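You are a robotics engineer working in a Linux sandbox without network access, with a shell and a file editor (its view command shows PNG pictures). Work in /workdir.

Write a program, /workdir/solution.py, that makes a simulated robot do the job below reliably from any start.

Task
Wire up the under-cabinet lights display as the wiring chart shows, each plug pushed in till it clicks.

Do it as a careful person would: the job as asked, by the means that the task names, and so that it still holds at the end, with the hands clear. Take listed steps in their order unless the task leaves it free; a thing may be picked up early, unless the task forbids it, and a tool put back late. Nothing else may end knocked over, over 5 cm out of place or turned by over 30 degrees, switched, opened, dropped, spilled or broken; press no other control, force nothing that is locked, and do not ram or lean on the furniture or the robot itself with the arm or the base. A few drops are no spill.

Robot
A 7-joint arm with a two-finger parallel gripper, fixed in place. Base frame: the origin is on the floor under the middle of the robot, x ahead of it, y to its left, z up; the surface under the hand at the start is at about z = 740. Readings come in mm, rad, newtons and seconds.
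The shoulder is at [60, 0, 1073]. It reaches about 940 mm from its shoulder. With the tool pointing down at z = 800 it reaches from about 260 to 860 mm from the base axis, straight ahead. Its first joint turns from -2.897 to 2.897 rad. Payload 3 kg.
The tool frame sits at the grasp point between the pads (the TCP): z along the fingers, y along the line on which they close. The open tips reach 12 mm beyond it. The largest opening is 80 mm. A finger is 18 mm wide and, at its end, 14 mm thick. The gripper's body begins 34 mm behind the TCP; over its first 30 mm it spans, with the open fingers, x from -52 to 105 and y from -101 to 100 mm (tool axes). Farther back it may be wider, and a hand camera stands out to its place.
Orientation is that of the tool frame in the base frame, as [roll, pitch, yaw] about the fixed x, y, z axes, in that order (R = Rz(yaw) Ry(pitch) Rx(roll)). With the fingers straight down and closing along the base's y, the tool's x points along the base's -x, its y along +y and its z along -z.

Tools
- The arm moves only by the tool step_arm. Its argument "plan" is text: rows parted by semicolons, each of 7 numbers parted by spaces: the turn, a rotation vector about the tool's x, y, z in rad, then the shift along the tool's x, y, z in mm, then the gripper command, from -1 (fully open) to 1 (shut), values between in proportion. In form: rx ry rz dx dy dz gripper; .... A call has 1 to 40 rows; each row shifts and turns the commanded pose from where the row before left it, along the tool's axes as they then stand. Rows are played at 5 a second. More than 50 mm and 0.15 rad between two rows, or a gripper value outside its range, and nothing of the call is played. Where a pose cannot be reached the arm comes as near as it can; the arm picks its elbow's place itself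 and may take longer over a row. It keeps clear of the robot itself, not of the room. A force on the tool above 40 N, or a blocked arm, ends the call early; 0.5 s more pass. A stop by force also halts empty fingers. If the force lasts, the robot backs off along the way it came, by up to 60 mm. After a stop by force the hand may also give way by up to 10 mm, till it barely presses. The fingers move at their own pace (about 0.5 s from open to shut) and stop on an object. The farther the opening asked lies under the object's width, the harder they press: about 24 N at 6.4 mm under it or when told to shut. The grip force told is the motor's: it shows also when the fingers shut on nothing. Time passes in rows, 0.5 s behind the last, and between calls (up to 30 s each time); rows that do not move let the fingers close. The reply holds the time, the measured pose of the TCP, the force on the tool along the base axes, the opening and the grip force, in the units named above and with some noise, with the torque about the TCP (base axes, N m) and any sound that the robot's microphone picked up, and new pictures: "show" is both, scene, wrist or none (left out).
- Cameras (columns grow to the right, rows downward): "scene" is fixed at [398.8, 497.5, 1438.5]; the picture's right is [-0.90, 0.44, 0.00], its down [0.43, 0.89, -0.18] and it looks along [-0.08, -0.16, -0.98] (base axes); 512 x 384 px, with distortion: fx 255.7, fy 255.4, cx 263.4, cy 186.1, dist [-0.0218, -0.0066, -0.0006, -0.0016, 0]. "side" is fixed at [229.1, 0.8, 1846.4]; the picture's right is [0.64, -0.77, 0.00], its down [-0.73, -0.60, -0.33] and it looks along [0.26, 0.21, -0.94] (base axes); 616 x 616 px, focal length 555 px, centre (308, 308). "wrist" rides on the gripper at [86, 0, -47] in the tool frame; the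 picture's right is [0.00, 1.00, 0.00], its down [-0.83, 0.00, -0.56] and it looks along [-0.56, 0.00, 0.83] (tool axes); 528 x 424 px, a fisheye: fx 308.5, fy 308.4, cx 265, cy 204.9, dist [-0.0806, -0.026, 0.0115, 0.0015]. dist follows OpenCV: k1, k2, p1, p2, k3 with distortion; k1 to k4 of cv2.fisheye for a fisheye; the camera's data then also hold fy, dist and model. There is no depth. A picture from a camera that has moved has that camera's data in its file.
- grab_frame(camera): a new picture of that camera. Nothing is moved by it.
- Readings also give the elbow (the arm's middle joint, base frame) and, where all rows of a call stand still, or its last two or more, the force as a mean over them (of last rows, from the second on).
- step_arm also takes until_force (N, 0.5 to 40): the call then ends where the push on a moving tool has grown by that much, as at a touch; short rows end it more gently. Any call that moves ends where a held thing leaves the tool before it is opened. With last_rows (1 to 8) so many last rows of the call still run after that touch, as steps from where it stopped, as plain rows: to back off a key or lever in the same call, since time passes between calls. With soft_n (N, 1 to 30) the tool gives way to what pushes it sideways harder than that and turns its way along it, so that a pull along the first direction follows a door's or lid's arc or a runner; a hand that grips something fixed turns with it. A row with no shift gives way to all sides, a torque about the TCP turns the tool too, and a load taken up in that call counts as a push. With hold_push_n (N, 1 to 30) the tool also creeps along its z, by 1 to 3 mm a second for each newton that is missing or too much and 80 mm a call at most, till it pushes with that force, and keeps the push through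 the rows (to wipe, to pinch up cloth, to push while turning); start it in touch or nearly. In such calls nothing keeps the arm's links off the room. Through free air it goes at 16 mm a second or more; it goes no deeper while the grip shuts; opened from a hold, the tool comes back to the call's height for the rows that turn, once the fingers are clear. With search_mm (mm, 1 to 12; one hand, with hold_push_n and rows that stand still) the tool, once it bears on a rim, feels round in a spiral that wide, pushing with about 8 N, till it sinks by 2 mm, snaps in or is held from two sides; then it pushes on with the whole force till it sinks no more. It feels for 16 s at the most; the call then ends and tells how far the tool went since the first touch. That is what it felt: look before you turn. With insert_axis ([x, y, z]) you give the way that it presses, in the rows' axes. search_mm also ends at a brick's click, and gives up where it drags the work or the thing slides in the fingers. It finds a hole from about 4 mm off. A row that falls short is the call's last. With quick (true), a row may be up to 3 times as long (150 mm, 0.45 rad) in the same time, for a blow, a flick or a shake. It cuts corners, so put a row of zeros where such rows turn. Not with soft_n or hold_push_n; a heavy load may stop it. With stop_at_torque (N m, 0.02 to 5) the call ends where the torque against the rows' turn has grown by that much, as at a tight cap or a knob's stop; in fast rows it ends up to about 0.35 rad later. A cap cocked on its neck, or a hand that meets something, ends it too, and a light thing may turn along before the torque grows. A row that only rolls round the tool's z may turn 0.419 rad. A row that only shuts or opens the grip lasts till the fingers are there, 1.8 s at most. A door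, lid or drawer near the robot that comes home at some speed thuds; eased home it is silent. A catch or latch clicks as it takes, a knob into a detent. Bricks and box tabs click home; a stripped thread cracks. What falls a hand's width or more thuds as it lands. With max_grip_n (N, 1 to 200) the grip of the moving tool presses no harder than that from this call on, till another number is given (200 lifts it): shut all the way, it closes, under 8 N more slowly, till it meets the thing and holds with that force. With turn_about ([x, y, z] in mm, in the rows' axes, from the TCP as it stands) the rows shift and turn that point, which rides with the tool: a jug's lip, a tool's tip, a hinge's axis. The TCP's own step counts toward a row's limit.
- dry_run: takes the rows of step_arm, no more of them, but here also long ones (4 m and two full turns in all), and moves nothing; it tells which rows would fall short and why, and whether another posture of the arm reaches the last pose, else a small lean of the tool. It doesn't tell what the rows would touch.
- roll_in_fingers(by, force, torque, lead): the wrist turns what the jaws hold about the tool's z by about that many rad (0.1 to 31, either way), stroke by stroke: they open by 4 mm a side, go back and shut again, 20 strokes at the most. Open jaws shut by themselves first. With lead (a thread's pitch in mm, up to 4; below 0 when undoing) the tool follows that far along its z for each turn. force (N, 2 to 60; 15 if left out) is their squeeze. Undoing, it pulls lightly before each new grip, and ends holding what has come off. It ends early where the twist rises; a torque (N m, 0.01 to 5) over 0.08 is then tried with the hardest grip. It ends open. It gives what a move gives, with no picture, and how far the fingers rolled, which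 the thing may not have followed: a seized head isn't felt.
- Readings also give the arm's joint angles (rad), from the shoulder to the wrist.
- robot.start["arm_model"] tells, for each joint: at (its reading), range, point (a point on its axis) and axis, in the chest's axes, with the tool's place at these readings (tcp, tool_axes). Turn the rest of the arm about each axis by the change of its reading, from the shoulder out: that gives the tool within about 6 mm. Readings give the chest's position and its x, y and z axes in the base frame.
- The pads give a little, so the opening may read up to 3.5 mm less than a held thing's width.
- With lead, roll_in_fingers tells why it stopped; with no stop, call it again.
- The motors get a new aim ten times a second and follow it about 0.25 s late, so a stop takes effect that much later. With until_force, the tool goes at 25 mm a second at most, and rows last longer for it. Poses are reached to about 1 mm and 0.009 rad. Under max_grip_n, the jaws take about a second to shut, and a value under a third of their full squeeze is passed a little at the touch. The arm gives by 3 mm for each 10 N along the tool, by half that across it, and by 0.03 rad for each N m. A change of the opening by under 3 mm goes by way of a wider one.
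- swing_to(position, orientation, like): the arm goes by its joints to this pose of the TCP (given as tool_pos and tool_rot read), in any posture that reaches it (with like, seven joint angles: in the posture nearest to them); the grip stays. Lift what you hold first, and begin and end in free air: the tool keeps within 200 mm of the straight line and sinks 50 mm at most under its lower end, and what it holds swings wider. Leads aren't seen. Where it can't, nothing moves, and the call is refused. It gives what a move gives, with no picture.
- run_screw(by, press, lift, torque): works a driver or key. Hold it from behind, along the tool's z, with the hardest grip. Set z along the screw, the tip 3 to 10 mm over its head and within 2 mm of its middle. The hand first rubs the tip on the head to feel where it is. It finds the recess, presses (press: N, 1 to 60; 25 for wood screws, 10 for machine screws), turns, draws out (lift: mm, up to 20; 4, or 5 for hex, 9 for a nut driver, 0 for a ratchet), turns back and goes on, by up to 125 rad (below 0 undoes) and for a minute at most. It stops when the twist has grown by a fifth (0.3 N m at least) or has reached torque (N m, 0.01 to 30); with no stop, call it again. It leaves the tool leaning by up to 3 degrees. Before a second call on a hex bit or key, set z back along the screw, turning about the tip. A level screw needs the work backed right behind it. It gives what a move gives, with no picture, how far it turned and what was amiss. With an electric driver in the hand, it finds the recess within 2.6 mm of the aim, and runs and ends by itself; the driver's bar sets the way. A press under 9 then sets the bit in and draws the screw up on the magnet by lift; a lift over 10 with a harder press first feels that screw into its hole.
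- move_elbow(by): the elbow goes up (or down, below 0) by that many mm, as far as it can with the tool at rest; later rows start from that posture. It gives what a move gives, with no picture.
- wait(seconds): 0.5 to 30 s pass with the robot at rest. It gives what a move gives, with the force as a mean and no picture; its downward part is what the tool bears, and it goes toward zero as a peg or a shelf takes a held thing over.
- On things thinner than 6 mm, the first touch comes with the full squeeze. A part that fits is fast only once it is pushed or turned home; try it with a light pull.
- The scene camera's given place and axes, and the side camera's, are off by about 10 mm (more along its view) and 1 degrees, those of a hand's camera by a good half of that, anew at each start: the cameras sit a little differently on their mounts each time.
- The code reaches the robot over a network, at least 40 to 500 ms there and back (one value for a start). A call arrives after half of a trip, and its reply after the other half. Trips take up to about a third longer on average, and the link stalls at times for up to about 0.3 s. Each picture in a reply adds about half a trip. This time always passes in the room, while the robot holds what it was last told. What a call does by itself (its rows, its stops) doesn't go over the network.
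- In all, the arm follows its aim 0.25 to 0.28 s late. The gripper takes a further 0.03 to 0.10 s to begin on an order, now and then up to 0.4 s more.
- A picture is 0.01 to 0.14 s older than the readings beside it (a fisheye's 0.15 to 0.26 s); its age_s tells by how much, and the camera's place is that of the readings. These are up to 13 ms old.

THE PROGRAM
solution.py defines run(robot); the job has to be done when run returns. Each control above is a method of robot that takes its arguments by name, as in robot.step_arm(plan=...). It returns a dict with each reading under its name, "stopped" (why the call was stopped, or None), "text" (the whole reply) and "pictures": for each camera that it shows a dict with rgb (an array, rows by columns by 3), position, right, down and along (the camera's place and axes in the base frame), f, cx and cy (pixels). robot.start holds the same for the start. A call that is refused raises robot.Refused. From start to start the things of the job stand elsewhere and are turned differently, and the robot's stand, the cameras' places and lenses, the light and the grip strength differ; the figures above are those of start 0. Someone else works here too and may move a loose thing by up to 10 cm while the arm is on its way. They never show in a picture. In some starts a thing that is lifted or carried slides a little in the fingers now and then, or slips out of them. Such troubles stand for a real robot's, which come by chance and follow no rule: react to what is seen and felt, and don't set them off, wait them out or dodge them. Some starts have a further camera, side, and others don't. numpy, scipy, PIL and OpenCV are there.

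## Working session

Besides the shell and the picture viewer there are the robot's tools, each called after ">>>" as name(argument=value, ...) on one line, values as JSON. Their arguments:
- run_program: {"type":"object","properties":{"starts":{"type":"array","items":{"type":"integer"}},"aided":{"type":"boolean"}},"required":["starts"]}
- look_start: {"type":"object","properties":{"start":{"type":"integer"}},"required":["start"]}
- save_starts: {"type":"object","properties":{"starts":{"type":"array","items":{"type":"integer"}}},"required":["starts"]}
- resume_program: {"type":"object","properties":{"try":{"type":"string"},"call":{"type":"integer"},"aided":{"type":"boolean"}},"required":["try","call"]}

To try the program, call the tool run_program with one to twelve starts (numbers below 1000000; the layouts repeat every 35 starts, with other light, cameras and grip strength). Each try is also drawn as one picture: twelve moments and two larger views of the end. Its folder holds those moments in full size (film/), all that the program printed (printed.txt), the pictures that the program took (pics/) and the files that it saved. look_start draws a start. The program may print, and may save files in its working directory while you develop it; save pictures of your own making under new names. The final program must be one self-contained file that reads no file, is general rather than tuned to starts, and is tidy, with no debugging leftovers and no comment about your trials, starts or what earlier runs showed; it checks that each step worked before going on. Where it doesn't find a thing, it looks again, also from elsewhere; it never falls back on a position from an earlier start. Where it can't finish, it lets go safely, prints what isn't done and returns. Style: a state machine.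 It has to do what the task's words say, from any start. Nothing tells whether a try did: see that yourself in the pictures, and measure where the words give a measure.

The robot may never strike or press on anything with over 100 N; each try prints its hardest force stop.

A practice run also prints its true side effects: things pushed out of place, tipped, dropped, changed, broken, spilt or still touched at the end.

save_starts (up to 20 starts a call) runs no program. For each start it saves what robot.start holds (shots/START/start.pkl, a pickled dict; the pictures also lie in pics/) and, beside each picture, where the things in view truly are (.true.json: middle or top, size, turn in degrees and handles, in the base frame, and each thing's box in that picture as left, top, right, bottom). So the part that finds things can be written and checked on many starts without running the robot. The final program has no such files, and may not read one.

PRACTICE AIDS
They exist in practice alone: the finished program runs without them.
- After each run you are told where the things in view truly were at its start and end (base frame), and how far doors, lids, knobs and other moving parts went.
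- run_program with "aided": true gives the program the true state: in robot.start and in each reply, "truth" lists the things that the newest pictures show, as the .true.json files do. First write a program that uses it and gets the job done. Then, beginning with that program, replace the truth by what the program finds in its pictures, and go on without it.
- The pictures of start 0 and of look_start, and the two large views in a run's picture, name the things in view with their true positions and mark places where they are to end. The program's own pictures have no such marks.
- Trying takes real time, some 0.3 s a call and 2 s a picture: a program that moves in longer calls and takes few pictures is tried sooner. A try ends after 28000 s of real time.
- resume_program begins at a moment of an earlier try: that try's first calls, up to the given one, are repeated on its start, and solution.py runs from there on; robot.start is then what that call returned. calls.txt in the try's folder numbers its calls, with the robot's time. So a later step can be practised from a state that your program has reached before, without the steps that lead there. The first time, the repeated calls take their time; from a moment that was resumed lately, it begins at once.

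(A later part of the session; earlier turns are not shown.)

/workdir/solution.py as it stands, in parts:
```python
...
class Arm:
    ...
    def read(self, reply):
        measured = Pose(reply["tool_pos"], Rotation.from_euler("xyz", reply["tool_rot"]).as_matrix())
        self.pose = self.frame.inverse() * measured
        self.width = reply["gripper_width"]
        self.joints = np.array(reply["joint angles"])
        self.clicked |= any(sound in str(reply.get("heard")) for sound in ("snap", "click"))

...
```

```bash
cd /workdir && cat src/f_*.py dev/wrap.py dev/sum.sh
```

```text
# ---------------------------------------------------------------- planning ways and grips

PLUG_WIDTH = 2 * PLUG_HALF[1]
PLUG_HANDLE = Pose((-2.0, 0, 0))    # where the pads take a plug
GRIP_TILT = 0.12
PLUG_GAP, CABLE_GAP = 2.6, 0.9      # how far above the table the fingertips stop
HAND_CAMERA = np.array([86.0, 0, -47])
HOVER = 35.0
CARRY_Z = 82.0
HANG_Z, TOUCH_Z = 395.0, 348.0      # heights of the hand at which a lead hangs free, and just touches the table
HANG_BEHIND = 72.0                  # how far behind the held plug the other one hangs
LANDING_Y = -117.0                  # where before the display a free plug is set down
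STAND_OFF = 19.0                    # a plug's distance from its seat when the push begins
SAG = 0.5                           # by how much the tip dips as the push begins
LEAD_REACH = 235.0                  # how far a lead's plugs may be from one another
NO_GRIP_COST = 9.0                  # beyond this it is better to move a plug before taking it


@dataclass
class Grip:
    """A way to take a lead, by its plug or by the cable behind it."""
    tool: Pose
    opening: float
    thickness: float
    plug: Pose          # where the plug is once the fingers have shut
    cost: float = 0.0

    def tool_for(self, plug):
        return plug * self.plug.inverse() * self.tool

    def tool_before(self, socket):
        return self.tool_for(seated_pose(socket, STAND_OFF)).shifted(SAG * UP)

    def plug_at(self, tool):
        return tool * self.tool.inverse() * self.plug


@dataclass
class Landing:
    """Where a lead's free plug is set down while the held one goes into its socket."""
    socket: int
    side: int           # 1 if the free plug belongs to the right of the held one, else -1
    x: float
    among: set          # the colours of the leads that lie there
    cost: float


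@dataclass
class End:
    """A plug on the table, with its socket and, if its lead is still loose, the landing of the other plug."""
    plug: Pose
    socket: int
    landing: Landing = None


def make_grip(plug, handle=None, skew=0.0, tilt=GRIP_TILT, gap=PLUG_GAP, reverse=False):
    """A grip on the plug, or on a handle on its cable, with the fingertips a gap above the table.

    A skewed grip turns the lead into line with the pads as they shut.
    """
    thickness = 2 * CABLE_RADIUS if handle else PLUG_WIDTH
    place = handle or plug * PLUG_HANDLE
    heading = place.yaw + skew + np.pi * reverse
    z = 12 * np.cos(tilt) + 9 * abs(np.sin(tilt)) + gap
    tool = hand(place.p - level(heading) * (z - place.p[2]) * np.tan(tilt), heading, tilt).at_height(z)
    opening = max(thickness, 9.0) / np.cos(skew) + 18 * abs(np.tan(skew)) + 8
    return Grip(tool, opening, thickness, plug.turned(skew, place.p))


class Planner:
    """Finds ways and grips that are in the arm's reach and keep the hand off the room."""

    def __init__(self, arm, room):
        self.arm, self.room = arm, room
        self.bumps = []     # where the hand has failed to take a lead

    def lofty(self, stops):
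        """Stops along a way, kept away from the robot's base and the cameras, and leaning into easy reach."""
        arm, eased = self.arm, []
        for pose in [stops[0]] + arm.route(stops[1:], stops[0], step=70, swing=0.5):
            least = min(285.0, *(apart(end.p, arm.shoulder) + apart(end.p, pose.p) for end in (stops[0], stops[-1])))
            outward = max(0.0, least - apart(pose.p, arm.shoulder))
            pose = pose.shifted(outward * level(arm.bearing(pose.p)))
            eased.append(arm.eased(pose.at_height(min(pose.p[2], self.room.ceiling(arm.eased(pose))))))
        return eased

    def is_clear(self, start, poses, opening):
        """Whether a way keeps off the room; it may be as tight as its ends only near them."""
        ends = [(end, self.room.clearance(end, opening)) for end in (start, poses[-1])]
        for pose in poses:
            need = min([8.0] + [min(room, 3.0) - 1.5 for end, room in ends if apart(end.p, pose.p) < 40])
            if self.room.clearance(pose, opening) < need:
                return False
        return True

    def ways(self, start, goal, opening, via=(), height=TRAVEL_Z, **pace):
        """Clear ways up, across and down to a goal, the most direct first."""
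        for front, rise, upright in itertools.product((None, -20.0, -90.0), (0.0, 30.0), (0.0, 50.0)):
            z = height + rise
            up, down = (pose.at_height(max(pose.p[2], z)) for pose in (start, goal))
            across = [pose.at_height(z) for pose in via]
            if front is not None:
                first, last = (Pose((pose.p[0], min(pose.p[1], front), min(pose.p[2], z + 50)), pose.R)
                               for pose in (up, down))
                across = [first, *across, last]
            ends = [[pose.at_height(min(pose.p[2] + upright, z))] if upright and pose.p[2] < z else []
                    for pose in (start, goal)]
            poses = self.arm.route(ends[0] + self.lofty([up, *across, down]) + ends[1] + [goal], start, **pace)
            if self.is_clear(start, poses, opening):
                yield poses

    def viewpoints(self, point, height):
        """Poses of the hand whose camera looks down from a height on a point and its surroundings, the best first."""
        point, choices = np.array([point[0], point[1], 0.0]), []
        bearing = self.arm.bearing(point)
        around = point + np.vstack([level(np.arange(12) * np.pi / 6) * share * height for share in (0.15, 0.3, 0.5)])
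        for heading, tilt, back in itertools.product([bearing, *(FACING + np.array([0, 0.6, -0.6, 1.2, -1.2]))],
                                                     (-0.5, -0.3, -0.1, 0.1), (0, 40, -40, 80, 140)):
            tool = hand((0, 0, 0), heading, tilt)
            tool = tool.shifted(point + height * UP - back * level(bearing) - tool.out(HAND_CAMERA))
            x, y, z = unit(tool.into(around) - HAND_CAMERA).T
            missed = np.mean((x > 0.03) | (x < -0.82) | (abs(y) > 0.68))
            cost = abs(wrap(heading - FACING)) + 3 * tilt + abs(back) / 40 + 6 * self.arm.strain(tool) + 12 * missed
            choices.append((cost, tool))
        for _, tool in sorted(choices, key=lambda choice: choice[0]):
            if self.arm.strain(tool) < 0.5 and self.room.clearance(tool, OPEN) > 15:
                yield tool

    def hanging_ways(self, grip, landing, start):
        """Ways that lift a lead clear of the others, take it round the display's end and set its free plug down.

        The hand moves away from the free plug as it sinks, so that the lead opens into its loop.
        """
        hanging = grip.plug.out((-HANG_BEHIND, 0, 0))
        x, y = hanging[:2]
        if y > -20:
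            x = DISPLAY_MID + np.sign(x - DISPLAY_MID) * max(abs(x - DISPLAY_MID), 370)
        twist = self.arm.twist(start)
        turned = start.turned(np.clip(twist, *TWIST_ALOFT) - twist, hanging)
        across = [turned.shifted((x, at, hanging[2]) - hanging) for at in (y, min(y, LANDING_Y))]
        touch = grip.tool_for(plug_pose(landing.x - 20 * landing.side, LANDING_Y + 64, 0, FACING))
        end = touch.shifted((-75 * landing.side, -60, 0)).at_height(60)
        down = self.lofty([touch.at_height(HANG_Z), touch.at_height(TOUCH_Z), end])
        for height, upright in itertools.product((HANG_Z, 280.0, 180.0), (0.0, 70.0)):
            up = start.shifted(upright * UP)
            stops = [up, turned.at_height(min(height, up.p[2] + 130))]
            stops += [pose.at_height(height) for pose in [turned] + across] + [touch.at_height(HANG_Z)]
            poses = self.arm.route([up] + self.lofty(stops) + down[:1] * 6 + down, start, step=20, swing=0.1)
            if self.is_clear(start, poses, grip.thickness):
                yield poses

    def carry_ways(self, grip, socket, start):
        """Low ways that bring a held plug before its socket."""
        goal = grip.tool_before(socket)
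        via = [start.shifted((0, min(0.0, -62 - start.p[1]), 0)), grip.tool_for(seated_pose(socket, 46))]
        return self.ways(start, goal, grip.thickness, via, CARRY_Z, step=18, swing=0.1)

    def grips(self, top, colour, plug, options):
        """Those of the grips with the given (handle, skew, tilt, reverse) that can be made, each with its cost."""
        others, from_plugs = top.others(colour), top.from_plugs(plug)
        for handle, skew, tilt, reverse in options:
            grip = make_grip(plug, handle, skew, tilt, CABLE_GAP if handle else PLUG_GAP, reverse)
            place, heading, half = handle or plug * PLUG_HANDLE, heading_of(grip.tool), grip.opening / 2
            across = np.arange(-half - 15.5, half + 15.6)
            under = grid(place.p, level(heading), level(heading + np.pi / 2), np.arange(-11, 11.1), across)
            aside = abs(place.into(under)[..., 1]) > grip.thickness / 2 + 4
            cables = np.maximum(top.lookup(others, under), top.lookup(top.lines[colour], under) * aside) > 0.55
            next_plug = top.lookup(from_plugs, under).min()
            strain = max(self.arm.strain(grip.tool), self.arm.strain(grip.tool.shifted(HOVER * UP)))
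            if strain > 1 or next_plug < 1 or (handle and cables.sum() > 12):
                continue
            if cables.sum() > 12:
                grip = make_grip(plug, handle, skew, tilt, 2 * CABLE_RADIUS + 1, reverse)
                grip.cost = 2.0 + cables[abs(across) < half].sum() / 8
            for bump in self.bumps:
                if apart(bump.p, grip.tool.p) < 10:
                    grip.cost += 4 + 8 * (abs(np.sin(heading_of(bump) - heading)) < 0.3)
            clearance = min(self.room.clearance(grip.tool.shifted(z * UP), grip.opening) for z in (0, HOVER))
            grip.cost += (7 * skew ** 2 + 4 * abs(tilt - GRIP_TILT) + 5 * strain ** 2 + reverse
                          + max(0.0, 9 - clearance) / 3 + max(0.0, 10 - next_plug) / 2.5)
            if clearance > 2.5:
                yield grip

    def socket_grips(self, top, colour, plug, socket):
        """Grips with which the plug can go into its socket, the best first."""
        options = itertools.product([None], (0, 0.2, -0.2, 0.37, -0.37, 0.55, -0.55), (0.04, GRIP_TILT, 0.22, 0.33), [False])
        grips = []
        for grip in self.grips(top, colour, plug, options):
            strain = self.arm.strain(grip.tool_before(socket))
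            grip.cost += 5 * strain ** 2
            fits = self.room.clearance(grip.tool_for(seated_pose(socket)), PLUG_WIDTH) > -1
            if fits and strain < 1 and grip.cost < NO_GRIP_COST:
                grips.append(grip)
        return sorted(grips, key=lambda grip: grip.cost)

    def landing(self, top, colour, sockets, side):
        """The best place, on one side of a socket, where the free plug will lie in the open and be easy to take."""
        landings = []
        for (socket, other), reach in itertools.product((sockets, sockets[::-1]), np.arange(95, 236, 20.0)):
            x = SOCKET_X[socket] + side * reach
            swept = grid((x, LANDING_Y, 0), (side, 0, 0), (0, 1, 0), np.arange(-50, 46, 1.5), np.arange(-45, 41, 1.5))
            litter = {c: np.mean(top.lookup(top.lines[c], swept) > 0.5) for c in COLOURS}
            crossed = max(0.0, side * (SOCKET_X[socket] - SOCKET_X[other]))
            cost = 250 * sum(litter.values()) + (reach / 140) ** 2 + crossed / 25
            landings.append(Landing(socket, side, x, {c for c in COLOURS if litter[c] > 0.005}, cost))
        landings = sorted(landings, key=lambda landing: landing.cost)[:8]
        for landing in landings:
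            yaw = FACING - 0.22 * side - (landing.x - SOCKET_X[landing.socket]) / 235
            for y in (LANDING_Y - 14, LANDING_Y + 10):
                plug = plug_pose(landing.x, y, PLUG_HALF[2], yaw)
                grips = self.socket_grips(top, colour, plug, sum(sockets) - landing.socket)
                landing.cost += (grips[0].cost if grips else NO_GRIP_COST) / 2
        return min(landings, key=lambda landing: landing.cost)

    def shifting_grips(self, top, colour, plug, by_cable_only):
        """Grips with which the plug can at least be moved to a better place, the best first."""
        handles = [None] * (not by_cable_only) + top.cable(colour, plug)[3:40:3]
        options = itertools.product(handles, (0, 0.3, -0.3, 0.55, -0.55), (-0.55, -0.3, 0.0, 0.3), (False, True))
        grips = list(self.grips(top, colour, plug, options))
        for grip in grips:
            grip.cost += apart(grip.tool.p, plug.p) / 25
        return sorted(grips, key=lambda grip: grip.cost)

    def resting_places(self, top, colour, grip, anchor, least_shift):
        """Bare places near the gripped plug where it is easy to take, the best first."""
        bare = top.table * (top.others(colour) < 0.5) * (top.from_plugs(grip.plug) > 6)
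        around = grid((0, 0, 0), (1, 0, 0), (0, 1, 0), np.arange(-36, 31, 2.0), np.arange(-32, 33, 2.0))
        shifts = [reach * level(a) for reach in (30, 55, 80, 110, 145) for a in np.arange(12) * np.pi / 6]
        places = []
        for shift, spin in itertools.product([np.zeros(3)] + shifts, (0, 0.35, -0.35, 0.7, -0.7, 1.2, -1.2)):
            plug = grip.plug.turned(spin, grip.tool.p).shifted(shift)
            tool = make_grip(plug.at_height(PLUG_HALF[2])).tool
            strain = self.arm.strain(tool.shifted(HOVER * UP))
            taut = anchor is not None and apart(grip.tool.p + shift, anchor) > max(
                LEAD_REACH - apart(grip.tool.p, grip.plug.p), apart(grip.tool.p, anchor) - 10)
            if np.linalg.norm(shift) >= least_shift and not taut and strain < 0.6:
                litter = 1 - top.lookup(bare, plug.out(around)).mean()
                places.append((np.linalg.norm(shift) / 40 + 1.5 * abs(spin) + 8 * strain + 60 * litter, plug, tool))
        for cost, plug, tool in sorted(places, key=lambda place: place[0]):
            if cost < 25 and self.arm.strain(grip.tool_for(plug)) < 1 and self.room.clearance(tool, 24) > 14:
                yield plug

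    def shifting_way(self, grip, plug, start):
        """A low, straight way on which a gripped plug comes just above a new place, or None."""
        low = 12 * UP
        stops = [start.at_height(max(start.p[2], (grip.tool.p + low)[2])), grip.tool_for(plug).shifted(low)]
        poses = self.arm.route(stops, start, step=12, swing=0.08)
        ends = np.array([grip.plug_at(pose).out([(PLUG_TIP, 0, 0), (0, 0, 0)]) for pose in [start] + poses])
        room = self.room.distance(ends).min(1)
        clear = room.min() > min(room[0], 8.0) - 2 and self.room.clearance(grip.tool_for(plug), grip.opening) > 4
        return poses if clear and self.is_clear(start, poses, grip.thickness) else None

# ---- development wrapper
def run(robot):
    import pickle,time,sys,traceback,builtins
    np.set_printoptions(precision=1,suppress=True,linewidth=200)
    out=open('out.txt','w'); log={'views':[],'calls':[]}; tr=list(robot.start.get('truth',[])); cur=['']; T=[0]; last=[robot.start]; known={}
    def P(*a): builtins.print(*a,file=out,flush=True)
    globals()['print']=lambda *a: P('!!',*a)
    def f(p): return 'None' if p is None else '(%.1f %.1f %.1f|%.0f %.0f)'%(*p.p,np.degrees(p.yaw),np.degrees(np.arcsin(p.R[2,0])))
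    def true(c): return [plug_pose(*job.arm.frame.into(t['centre']),np.radians(t['yaw']+90)-job.arm.frame.yaw,np.radians(t['tilt']-90)) for t in tr if t['name']==f'{c} plug']
    class R:
        start=robot.start; Refused=robot.Refused
        def __getattr__(s,n):
            def call(**k):
                r=getattr(robot,n)(**k)
                if r.get('truth'): tr[:]=r['truth']
                if 'tool_pos' in r:
                    last[0]=r; T[0]=r['t']
                    log['calls'].append((cur[0],n,{a:b for a,b in k.items() if a!='plan'},{a:b for a,b in r.items() if a!='pictures'}))
                    if 'out of reach' in r['text']: P('   ~~ SHORT',[l for l in r['text'].split('\n') if 'out of reach' in l][0][:150])
                    if r['stopped'] and 'as was asked' not in r['stopped']: P('   ~~',r['stopped'][:90])
                    if r.get('heard') and r['heard']!='snap': P('   ~~ heard',r['heard'])
                    if 'search_mm' in k: P('   ~~ search',k['search_mm'],r.get('the tool went since the first touch'),r.get('heard'))
                    if n=='swing_to': P('   swing',np.array(r['joint angles']))
                if n=='dry_run' and r.get('would fall short'): P('   ~~ dry',r['would fall short'][-150:][:150])
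                if n=='grab_frame': log['views'].append((f'{cur[0]} {job.colour}',dict(last[0],truth=r.get('truth'),pictures=None),r['pictures'][k['camera']])); log.setdefault('filled',[]).append(set(job.room.filled))
                return r
            return call
    job=Job(R())
    def inhand():
        t=true(job.colour)
        if not t: return ''
        t=min(t,key=lambda p:np.linalg.norm(p.p-job.arm.pose.p)); return 'inhand '+f((job.arm.pose*job.grip.tool.inverse()*job.grip.plug).inverse()*t)
    def hook(name):
        g=getattr(job,name)
        def h():
            cur[0]=name; c0=time.process_time()
            try: s=g()
            except Exception:
                P(f'{T[0]:.0f} v{len(log["views"])-1} {name} FAILED {job.colour} at',f(job.arm.pose),job.arm.width,[f(p) for p in true(job.colour)],job.arm.joints); raise
            a=job.arm; x=''
            if name=='measure_display': x=f'{a.frame.p} {np.degrees(a.frame.yaw):.1f} mount {a.mount.p} sh {a.shoulder}'
            if name=='read_chart': x=f'{f(job.room.chart)} {job.wiring=={"black":(0,1),"green":(2,3),"red":(4,8),"yellow":(5,7),"blue":(6,9)}}'
            if name=='find_plug':
                t=true(job.colour); x=f'{job.colour}->{job.socket} {f(job.plug)} {job.landing and (job.landing.side,job.landing.x)} {job.held_up_by.get(job.colour) or ""} {s.name}'
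                if t and job.plug: x+=' err '+f(job.plug.inverse()*min(t,key=lambda p:np.linalg.norm(p.p-job.plug.p)))
            if name=='look_at_sockets': x=str([(l.socket,l.side,int(l.x),round(float(l.cost),1)) for l in job.landings.values()])
            if name=='find_cable': x=f(job.plug)
            if name in('choose_grip','choose_shift') and s is State.TAKE:
                G=job.grip; x=f'skew {wrap(G.plug.yaw-job.plug.yaw):.2f} tilt {np.arcsin(-G.tool.R[2,0]):.2f} z {G.tool.p[2]:.1f} cost {G.cost:.1f}'+(f' SHIFT th {G.thickness} at {G.tool.p} to {f(job.resting_place)}' if job.resting_place else '')
            if name in('take','carry'): x=f'w {a.width} {inhand()} q {a.joints}'
            if name=='push_in': x=str([f(p) for p in true(job.colour)])
            if name not in('next_lead','check_sockets','find_display'): P(f'{T[0]:.0f} v{len(log["views"])-1} {name} [{time.process_time()-c0:.0f}s] {x}')
            return s
        setattr(job,name,h)
    for s in State:
        if s is not State.DONE: hook(s.name.lower())
    try: job.run()
    except Exception: P('!! CRASH',traceback.format_exc())
    finally:
        log['D']=(job.arm.frame.p,job.arm.frame.R); log['mount']=(job.arm.mount.p,job.arm.mount.R); log['chart']=(job.room.chart.p,job.room.chart.R)
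        pickle.dump(log,open('log.pkl','wb'))
for d in /workdir/runs/$1_*; do echo "== $(basename $d) search $(grep -c '~~ search' $d/out.txt) dry $(grep -c '~~ dry' $d/out.txt) swing $(grep -c swing $d/out.txt)"; grep -E '!!|FAILED|SHIFT|SHORT|heard|limit|find_cable|lay_down|~~ stopped' $d/out.txt | grep -vE 'Done: all|it sank and bears' | tr -s ' ' | cut -c1-${2:-170}; done
```

```bash
cd /workdir && cat src/g_*.py
```

```text
# ---------------------------------------------------------------- the state machine

class State(Enum):
    FIND_DISPLAY = auto()
    MEASURE_DISPLAY = auto()
    READ_CHART = auto()
    NEXT_LEAD = auto()
    LOOK_AT_SOCKETS = auto()
    FIND_PLUG = auto()
    FIND_CABLE = auto()
    CHOOSE_GRIP = auto()
    CHOOSE_SHIFT = auto()
    TAKE = auto()
    SHIFT = auto()
    BRING_LEAD = auto()
    CARRY = auto()
    PUSH_IN = auto()
    LAY_DOWN = auto()
    CHECK_SOCKETS = auto()
    TAKE_IN_SOCKET = auto()
    RECOVER = auto()
    FINISH = auto()
    DONE = auto()


FRONT_VIEWS = [     # place, turn, tilt and roll of the hand for measuring the display's face
    ((250, -70, 125), 0.0, 0.0, 0.0), ((250, -60, 130), 0.0, 0.0, 0.4), ((150, -70, 120), -0.6, 0.0, 0.0),
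    ((150, -70, 120), 0.6, 0.0, 0.0), ((250, -60, 130), 0.0, 0.0, -0.4), ((370, -70, 120), 0.6, 0.0, 0.0),
    ((370, -70, 120), -0.6, 0.0, 0.0), ((496, -45, 90), 0.0, 0.15, 0.0), ((430, -45, 90), 0.0, 0.15, 0.0),
    ((364, -45, 90), 0.0, 0.1, 0.0), ((250, -70, 70), 0.0, -0.25, 0.0)]
SURVEY_SPOTS = [(600, -90), (630, 80), (-110, -90), (-140, 80), (110, -100), (370, -100),
                (-150, 230), (640, 230), (-260, -60), (750, -60)]
SURVEY_HEIGHT, CLOSE_HEIGHT = 270.0, 215.0
HOME = hand((DISPLAY_MID, -10, 190), FACING)
SETBACKS_PER_TURN, MOST_SETBACKS = 4, 12


class Job:
    """Each state is a method that returns the next state, or raises Trouble, which leads to RECOVER."""

    def __init__(self, robot):
        self.robot = robot
        self.arm = Arm(robot)
        self.room = Room([])
        self.planner = Planner(self.arm, self.room)
        self.front_views = []
        self.wiring = {}            # colour -> its left and right socket
        self.surveys = {}           # spot -> the latest view of it
        self.setbacks = Counter()   # per colour
        self.held_up_by = {}        # colour -> the leads that lay on it or on its landing
        self.unchecked = []         # sockets that are to be looked at
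        self.all_checked = False
        self.colour = self.socket = self.plug = self.top = self.grip = None
        self.landings = {}          # side -> the best landing for the present lead
        self.ends = []              # the plugs that could be taken next, the best first
        self.landing = self.resting_place = None
        self.holding = self.plug_unseen = False

    def run(self):
        state = State.FIND_DISPLAY
        while state is not State.DONE:
            try:
                state = getattr(self, state.name.lower())()
            except (Trouble, self.robot.Refused) as trouble:
                print(f"{state.name}: {trouble}")
                self.setbacks[self.colour] += 1
                stuck = self.setbacks[self.colour] > MOST_SETBACKS + 3
                state = State.DONE if state is State.FINISH else State.FINISH if stuck else State.RECOVER
        self.report()

    def report(self):
        missing = [f"{len(self.open_sockets(colour))} of the {colour} lead's plugs"
                   for colour in self.wiring if self.open_sockets(colour)]
        if not self.wiring:
            print("Not done: the display or its chart could not be made out, so nothing is plugged in.")
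        elif missing:
            print("Not done: still to be plugged in are " + ", ".join(missing) + ".")
        else:
            print("Done: all leads are plugged in as the chart shows.")

    # Helpers of the states.

    def open_sockets(self, colour):
        return [socket for socket in self.wiring[colour] if socket not in self.room.filled]

    def is_held_up(self, colour):
        return any(len(self.open_sockets(other)) == 2 for other in self.held_up_by.get(colour, ()))

    def anchor(self):
        """Where the present lead is already plugged in, or None."""
        return next((socket_point(s) for s in self.wiring[self.colour] if s in self.room.filled), None)

    def use_display(self, display):
        self.arm.use_frame(display)
        self.room.cameras = [display.into(picture["position"])
                             for name, picture in self.robot.start["pictures"].items() if name != "wrist"]

    def follow(self, ways, then=(), rest=1, tries=3):
        """Goes the first of some ways that is in reach, together with what is then to come."""
        for poses in itertools.islice(ways, tries):
            if self.arm.reaches(poses + list(then)):
                self.arm.play(poses + poses[-1:] * rest)
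                return True
        return False

    def travel(self, goal, then=(), rest=1):
        opening = max(self.arm.opening, self.arm.width)
        return self.follow(self.planner.ways(self.arm.aim, goal, opening), then, rest)

    def is_contorted(self):
        return abs(self.arm.joints[2]) > 1.3 or abs(self.arm.joints[1] * np.sin(self.arm.joints[2])) > 0.6

    def go_home(self):
        if not self.travel(self.arm.eased(HOME)):
            self.arm.move(*self.planner.lofty([self.arm.aim.at_height(HOME.p[2]), HOME]), step=15)
        if self.is_contorted():
            self.arm.straighten()

    def look_down(self, point, height):
        """A map of the table around a point."""
        if self.is_contorted():
            self.go_home()
        for _ in range(2):
            for tool in itertools.islice(self.planner.viewpoints(point, height), 3):
                if self.travel(tool, rest=0):
                    self.arm.open_to(OPEN)
                    return TopView(self.arm.look(), self.room)
            self.go_home()
            height = CLOSE_HEIGHT
        raise Trouble("found no way to a viewpoint")

    def let_go(self, opening, back=0.0):
        self.arm.open_to(opening)
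        self.holding = False
        self.arm.move(self.arm.aim.shifted((0, -back, HOVER)), step=12)

    def put_down(self):
        if self.arm.sink_to(self.grip.tool.p[2] + 2):
            self.arm.move(self.arm.aim.shifted(2 * UP))
        self.plug = self.grip.plug_at(self.arm.pose)
        self.let_go(self.grip.thickness + 9)

    def check_hold(self):
        if not self.grip.thickness - 3.2 < self.arm.width < self.grip.thickness + 1.0:
            self.holding = False
            raise Trouble("the fingers do not hold the lead as they should")

    def sightings(self):
        """Places where a loose plug of the present colour may lie, looking further afield as they are used up."""
        anchor = self.anchor()
        if self.plug is not None:
            yield self.plug.p

        def promise(spot):
            if anchor is not None:
                return -apart(spot, anchor)
            seen = [(top.lines[self.colour] * (apart(top.points, spot) < 130)).sum() for top in self.surveys.values()]
            return max(seen, default=0) + 100 * (spot not in self.surveys)

        spots = self.spots_in_reach()
        while spots:
            spot = max(spots, key=promise)
            spots.remove(spot)
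            self.surveys[spot] = self.look_down(spot, SURVEY_HEIGHT)
            for plug in self.surveys[spot].plugs(self.colour, 0.6):
                yield plug.p

    def spots_in_reach(self):
        anchor = self.anchor()
        return [spot for spot in SURVEY_SPOTS if anchor is None or apart(spot, anchor) < 400]

    def rank_ends(self, plugs):
        sockets = self.open_sockets(self.colour)
        if len(sockets) == 1:
            return [End(plugs[0], sockets[0])]
        partners = plugs[::-1] if len(plugs) == 2 else self.top.cable(self.colour, plugs[0])[-1:]
        landings = [self.landings[1 if plug.into(partner.p)[1] < 0 else -1] for plug, partner in zip(plugs, partners)]

        def cost(end):
            grips = self.planner.socket_grips(self.top, self.colour, end.plug, end.socket)
            return end.landing.cost + (0.6 * grips[0].cost if grips else 0.8 * NO_GRIP_COST)

        return sorted((End(plug, landing.socket, landing) for plug, landing in zip(plugs, landings)), key=cost)

    def approach(self, grip, onward):
        """Brings the hand over a grip, if the grip and the way on from it are in reach."""
        self.grip, self.arm.opening = grip, grip.opening
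        ways = self.planner.ways(self.arm.aim, grip.tool.shifted(HOVER * UP), grip.opening)
        return self.follow(ways, [grip.tool] + onward, tries=2)

    # The states.

    def find_display(self):
        """Finds the display roughly with the fixed cameras, then with the hand's camera from above."""
        arm = self.arm
        arm.use_frame(Pose())
        match, display = max((display_from_above(arm.look(camera)) for camera in self.robot.start["pictures"]
                              if camera == "scene" or self.setbacks[None]), key=lambda found: found[0])
        if match < 0.7:
            self.setbacks[None] += 1
            bearing = 0.7 * (self.setbacks[None] % 3 - 1)
            arm.move(hand(SHOULDER + 430 * level(bearing), bearing, -0.1).at_height(arm.aim.p[2]), rest=1, step=15)
            return State.FIND_DISPLAY if self.setbacks[None] < MOST_SETBACKS else State.DONE
        self.use_display(display)
        if not self.travel(arm.eased(hand((DISPLAY_MID, -40, 235), FACING, -0.15))):
            raise Trouble("found no way to the display")
        arm.use_frame(Pose())
        closer_match, closer = display_from_above(arm.look())
        self.use_display(closer if closer_match > 0.7 else display)
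        return State.MEASURE_DISPLAY

    def measure_display(self):
        """Sights the sockets from many sides; that fixes the display and the seat of the hand's camera."""
        arm, display = self.arm, self.arm.frame
        views, sightings, error = [], [], np.inf
        for place, spin, tilt, roll in FRONT_VIEWS:
            arm.move(arm.eased(hand(place, FACING + spin, tilt, roll)), rest=2)
            views.append(arm.look())
            view, tool = views[-1], arm.frame * arm.pose
            view.place(Pose(), arm.mount)
            view.tool = tool
            if len(sightings) < 4:
                match, display = display_from_front(view, display)
                if match < 1.5:
                    raise Trouble("the display's sockets are not where they were expected")
            for socket in range(len(SOCKET_X)):
                point = spot_socket(view, display, socket, 10)
                if point is not None:
                    sightings.append((view, socket, view.project(point)))
            if sightings:
                display, arm.mount, error = fit_display_and_mount(sightings, display)
            self.use_display(display)
        if len(sightings) < 20 or error > 0.6:
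            arm.mount = Pose()
            raise Trouble("the display could not be measured")
        for view in views:
            view.place(display, arm.mount)
            view.tool = display.inverse() * view.tool
        self.front_views = views
        return State.READ_CHART

    def read_chart(self):
        places = [(DISPLAY_MID, 30, 235), (DISPLAY_MID + 70, 10, 210), (DISPLAY_MID - 70, 10, 210)]
        for place in places:
            if not self.travel(hand(place, FACING, 0.35), rest=2):
                continue
            view = self.arm.look()
            match, chart = find_chart(view)
            if match > 0.5:
                self.room.chart = chart
                self.wiring = wiring_on_chart(view, chart, self.front_views)
                if self.wiring:
                    return State.NEXT_LEAD
                if len(places) < 5:
                    places.append(chart.out((40, -100, 235)))
        raise Trouble("the chart could not be read")

    def next_lead(self):
        """Long spans go first, then from the middle outward; a lead waits while it is covered or gives trouble."""
        def rank(colour):
            left, right = SOCKET_X[list(self.wiring[colour])]
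            return (self.setbacks[colour] // SETBACKS_PER_TURN, len(self.open_sockets(colour)), self.is_held_up(colour),
                    -round((right - left) / 50), abs((left + right) / 2 - DISPLAY_MID))

        to_do = [c for c in self.wiring if self.open_sockets(c) and self.setbacks[c] < MOST_SETBACKS]
        if not to_do:
            if self.all_checked:
                return State.FINISH
            self.unchecked, self.all_checked = sorted(self.room.filled), True
            return State.CHECK_SOCKETS
        colour = min(to_do, key=rank)
        if colour != self.colour:
            self.colour, self.plug, self.landings = colour, None, {}
        self.all_checked = False
        return State.FIND_PLUG if self.landings or self.anchor() is not None else State.LOOK_AT_SOCKETS

    def look_at_sockets(self):
        """Finds room before the lead's sockets where its free plug can be set down."""
        sockets = self.wiring[self.colour]
        top = self.look_down((SOCKET_X[list(sockets)].mean(), LANDING_Y), SURVEY_HEIGHT)
        top.lines[self.colour] = np.zeros_like(top.table)
        self.landings = {side: self.planner.landing(top, self.colour, sockets, side) for side in (1, -1)}
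        return State.FIND_PLUG

    def find_plug(self):
        self.plug_unseen = False
        for place in self.sightings():
            for looks_left in (2, 1, 0):
                self.top = self.look_down(place, CLOSE_HEIGHT)
                plugs = self.top.plugs(self.colour, 0.68)[:2]
                if not plugs:
                    break
                self.ends = self.rank_ends(plugs)
                self.plug, landing = self.ends[0].plug, self.ends[0].landing
                if looks_left and apart(self.plug.p, place) > 45:
                    place = self.plug.p
                    continue
                if landing and self.colour not in self.held_up_by:
                    self.held_up_by[self.colour] = self.top.lying_on(self.colour, plugs) | landing.among
                    if self.is_held_up(self.colour):
                        return State.NEXT_LEAD
                return State.CHOOSE_GRIP
        return State.FIND_CABLE

    def find_cable(self):
        """Looks for the cable of a plug that cannot be made out, to draw the plug into the open by it."""
        widest = max((self.surveys[spot] for spot in self.spots_in_reach()), key=lambda top: top.lines[self.colour].sum())
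        self.plug = widest.loose_end(self.colour, self.anchor())
        if self.plug is not None:
            self.top = self.look_down(self.plug.out((-60, 0, 0)), CLOSE_HEIGHT)
            self.plug = self.top.loose_end(self.colour, self.anchor())
        if self.plug is None:
            self.setbacks[self.colour] += SETBACKS_PER_TURN - 1
            raise Trouble(f"found no loose {self.colour} plug")
        self.ends, self.plug_unseen = [End(self.plug, self.open_sockets(self.colour)[0])], True
        return State.CHOOSE_SHIFT

    def choose_grip(self):
        """Brings the hand over a plug, in a grip that suits its socket."""
        planner, self.resting_place = self.planner, None
        for end in self.ends:
            if end.landing and end.landing.cost > self.ends[0].landing.cost + 5:
                break
            self.plug, self.socket, self.landing = end.plug, end.socket, end.landing
            for grip in planner.socket_grips(self.top, self.colour, end.plug, end.socket)[:5]:
                hover = grip.tool.shifted(HOVER * UP)
                ways = (planner.hanging_ways(grip, end.landing, hover) if end.landing
                        else planner.carry_ways(grip, end.socket, hover))
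                if any(self.approach(grip, way) for way in itertools.islice(ways, 0, 5, 2)):
                    return State.TAKE
        return State.CHOOSE_SHIFT

    def choose_shift(self):
        """Brings the hand over a grip with which a plug can be moved to where it is easier to take."""
        planner = self.planner
        for end in self.ends:
            self.plug = end.plug
            top = self.look_down(end.plug.out((-70, 0, 0)), SURVEY_HEIGHT - 25)
            for grip in planner.shifting_grips(top, self.colour, end.plug, self.plug_unseen)[:12]:
                places = planner.resting_places(top, self.colour, grip, self.anchor(), 75 if self.plug_unseen else 25)
                for self.resting_place in itertools.islice(places, 25):
                    way = planner.shifting_way(grip, self.resting_place, grip.tool)
                    if way:
                        if self.approach(grip, way):
                            return State.TAKE
                        break
        raise Trouble(f"found no grip on the {self.colour} lead")

    def take(self):
        arm, grip = self.arm, self.grip
        by_plug = grip.thickness == PLUG_WIDTH
        arm.settle(grip.tool.shifted(HOVER * UP), 0.9)
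        if by_plug and Outline(arm.look(), self.colour, self.plug).overlap(self.plug) < 0.4:
            raise Trouble("the plug is no longer where it was seen")
        if arm.sink_to(grip.tool.p[2]):
            if arm.pose.p[2] > grip.tool.p[2] + 6:
                self.planner.bumps.append(grip.tool)
                raise Trouble("the hand met something on its way down")
            arm.move(arm.aim.shifted((2.0 if by_plug else 1.2) * UP))
        arm.open_to(0)
        self.holding = True
        grip.tool = arm.pose
        if by_plug:
            grip.plug = grip.plug.shifted(-arm.pose.R[:, 1] * arm.pose.into(grip.plug.p)[1])
        self.planner.bumps.append(grip.tool)
        self.check_hold()
        self.planner.bumps.clear()
        if self.resting_place:
            return State.SHIFT
        arm.move(arm.aim.shifted(HOVER * UP), step=12)
        return State.BRING_LEAD if self.landing else State.CARRY

    def shift(self):
        """Puts the held lead down with its plug at the resting place."""
        self.setbacks[self.colour] += 1
        way = self.planner.shifting_way(self.grip, self.resting_place, self.arm.aim)
        if not way:
            raise Trouble("found no way to the resting place")
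        self.arm.play(way, until_force=5.0)
        self.put_down()
        return State.NEXT_LEAD

    def bring_lead(self):
        if not self.follow(self.planner.hanging_ways(self.grip, self.landing, self.arm.aim), rest=0, tries=6):
            raise Trouble("found no way to bring the lead over")
        self.check_hold()
        return State.CARRY

    def carry(self):
        arm = self.arm
        if not self.follow(self.planner.carry_ways(self.grip, self.socket, arm.aim), rest=0):
            raise Trouble("found no way to the socket")
        self.check_hold()
        arm.settle(self.grip.tool_before(self.socket), 0.5)
        return State.PUSH_IN

    def push_in(self):
        """Pushes the plug in till it clicks; if it bears on the rim, feels round for the hole."""
        arm = self.arm
        seat = self.grip.tool_for(seated_pose(self.socket))
        arm.clicked = False
        arm.feel((0, seat.p[1] + 7 - arm.pose.p[1], 0), 14.0, step=1.4)
        for width in (5, 10):
            self.check_hold()
            if not arm.clicked:
                arm.play([arm.aim] * 3, hold_push_n=18, search_mm=width, insert_axis=arm.aim.R[1].tolist())
        if not arm.clicked:
            self.check_hold()
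            raise Trouble("the plug did not click in")
        self.room.filled.add(self.socket)
        self.unchecked = [self.socket]
        self.plug = self.landing and Pose((self.landing.x, LANDING_Y, 0))
        self.let_go(PLUG_WIDTH + 8, back=8)
        return State.CHECK_SOCKETS

    def lay_down(self):
        """Finds a bare place for the plug in the hand, so that it can be taken afresh."""
        arm, grip = self.arm, self.grip
        if self.room.distance(grip.plug_at(arm.pose).out((PLUG_TIP, 0, 0))) < 12:
            arm.feel(-35 * level(heading_of(arm.aim)), 20.0)
        arm.move(arm.aim, rest=1)
        top = TopView(arm.look(), self.room)
        above = grip.plug_at(arm.pose)
        here = grip.plug.turned(above.yaw - grip.plug.yaw, grip.plug.p).shifted((*(above.p - grip.plug.p)[:2], 0))
        grip.tool, grip.plug = grip.tool_for(here), here
        for place in itertools.islice(self.planner.resting_places(top, self.colour, grip, self.anchor(), 0), 25):
            way = self.planner.shifting_way(grip, place, arm.aim)
            if way and arm.reaches(way):
                self.resting_place = place
                return State.SHIFT
        self.put_down()
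        return State.NEXT_LEAD

    def check_sockets(self):
        """Looks from above whether the plugs sit home in their sockets."""
        top = None
        while self.unchecked:
            socket = self.unchecked[0]
            if top is None or abs(top.view.pose.p[0] - SOCKET_X[socket]) > 70:
                near = [SOCKET_X[s] for s in self.unchecked if abs(SOCKET_X[s] - SOCKET_X[socket]) < 110]
                top = self.look_down((np.mean(near), -10), CLOSE_HEIGHT)
            self.unchecked.pop(0)
            colour = next(colour for colour, sockets in self.wiring.items() if socket in sockets)
            out = standing_out(top.view, colour, socket)
            if out is None or out > 3.0:
                print(f"The {colour} plug does not sit home in its socket.")
                self.room.filled.discard(socket)
                self.setbacks[colour] += 1
                if out is not None and self.setbacks[colour] < MOST_SETBACKS:
                    self.colour, self.socket, self.plug = colour, socket, seated_pose(socket, out)
                    self.landing, self.landings = None, {}
                    return State.TAKE_IN_SOCKET
        return State.NEXT_LEAD

    def take_in_socket(self):
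        """Takes a plug that sticks in its socket, to push it home."""
        arm = self.arm
        self.grip = make_grip(self.plug)
        arm.opening = self.grip.opening
        if not self.follow(self.planner.ways(arm.aim, self.grip.tool.shifted(HOVER * UP), arm.opening)):
            raise Trouble("found no way to the socket")
        if arm.feel(-HOVER * UP, 3.0):
            raise Trouble("the hand met something on its way down")
        arm.open_to(0)
        self.holding = True
        self.check_hold()
        return State.PUSH_IN

    def recover(self):
        """Puts down what the hand holds, brings the hand clear and starts the step afresh."""
        arm = self.arm
        if self.holding and arm.width > self.grip.thickness - 3.2:
            self.holding = False
            return State.LAY_DOWN
        self.holding = False
        if arm.opening == 0:
            self.plug = Pose(arm.pose.p)
            arm.open_to(max(arm.width + 6, 20))
        if arm.pose.p[2] < CARRY_Z - HOVER:
            arm.feel(HOVER * UP, 15.0)
        self.go_home()
        if self.wiring:
            return State.NEXT_LEAD
        if self.setbacks[None] >= SETBACKS_PER_TURN:
            return State.FINISH
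        return State.READ_CHART if self.front_views and self.setbacks[None] % 2 else State.FIND_DISPLAY

    def finish(self):
        if self.arm.opening == 0:
            self.arm.feel((15 - self.arm.pose.p[2]) * UP, 2.5)
            self.let_go(PLUG_WIDTH + 8)
        self.go_home()
        return State.DONE


def run(robot):
    Job(robot).run()
```

```bash
cd /workdir && cat src/*.py dev/wrap.py > solution.py && python3 -c "import ast;ast.parse(open('solution.py').read())" && ls runs | tail -15
```

```text
012_start13
012_start2
012_start21
012_start5
012_start8
013_start1
013_start13
013_start15
013_start19
013_start26
013_start27
013_start4
013_start5
013_start7
013_start8
```

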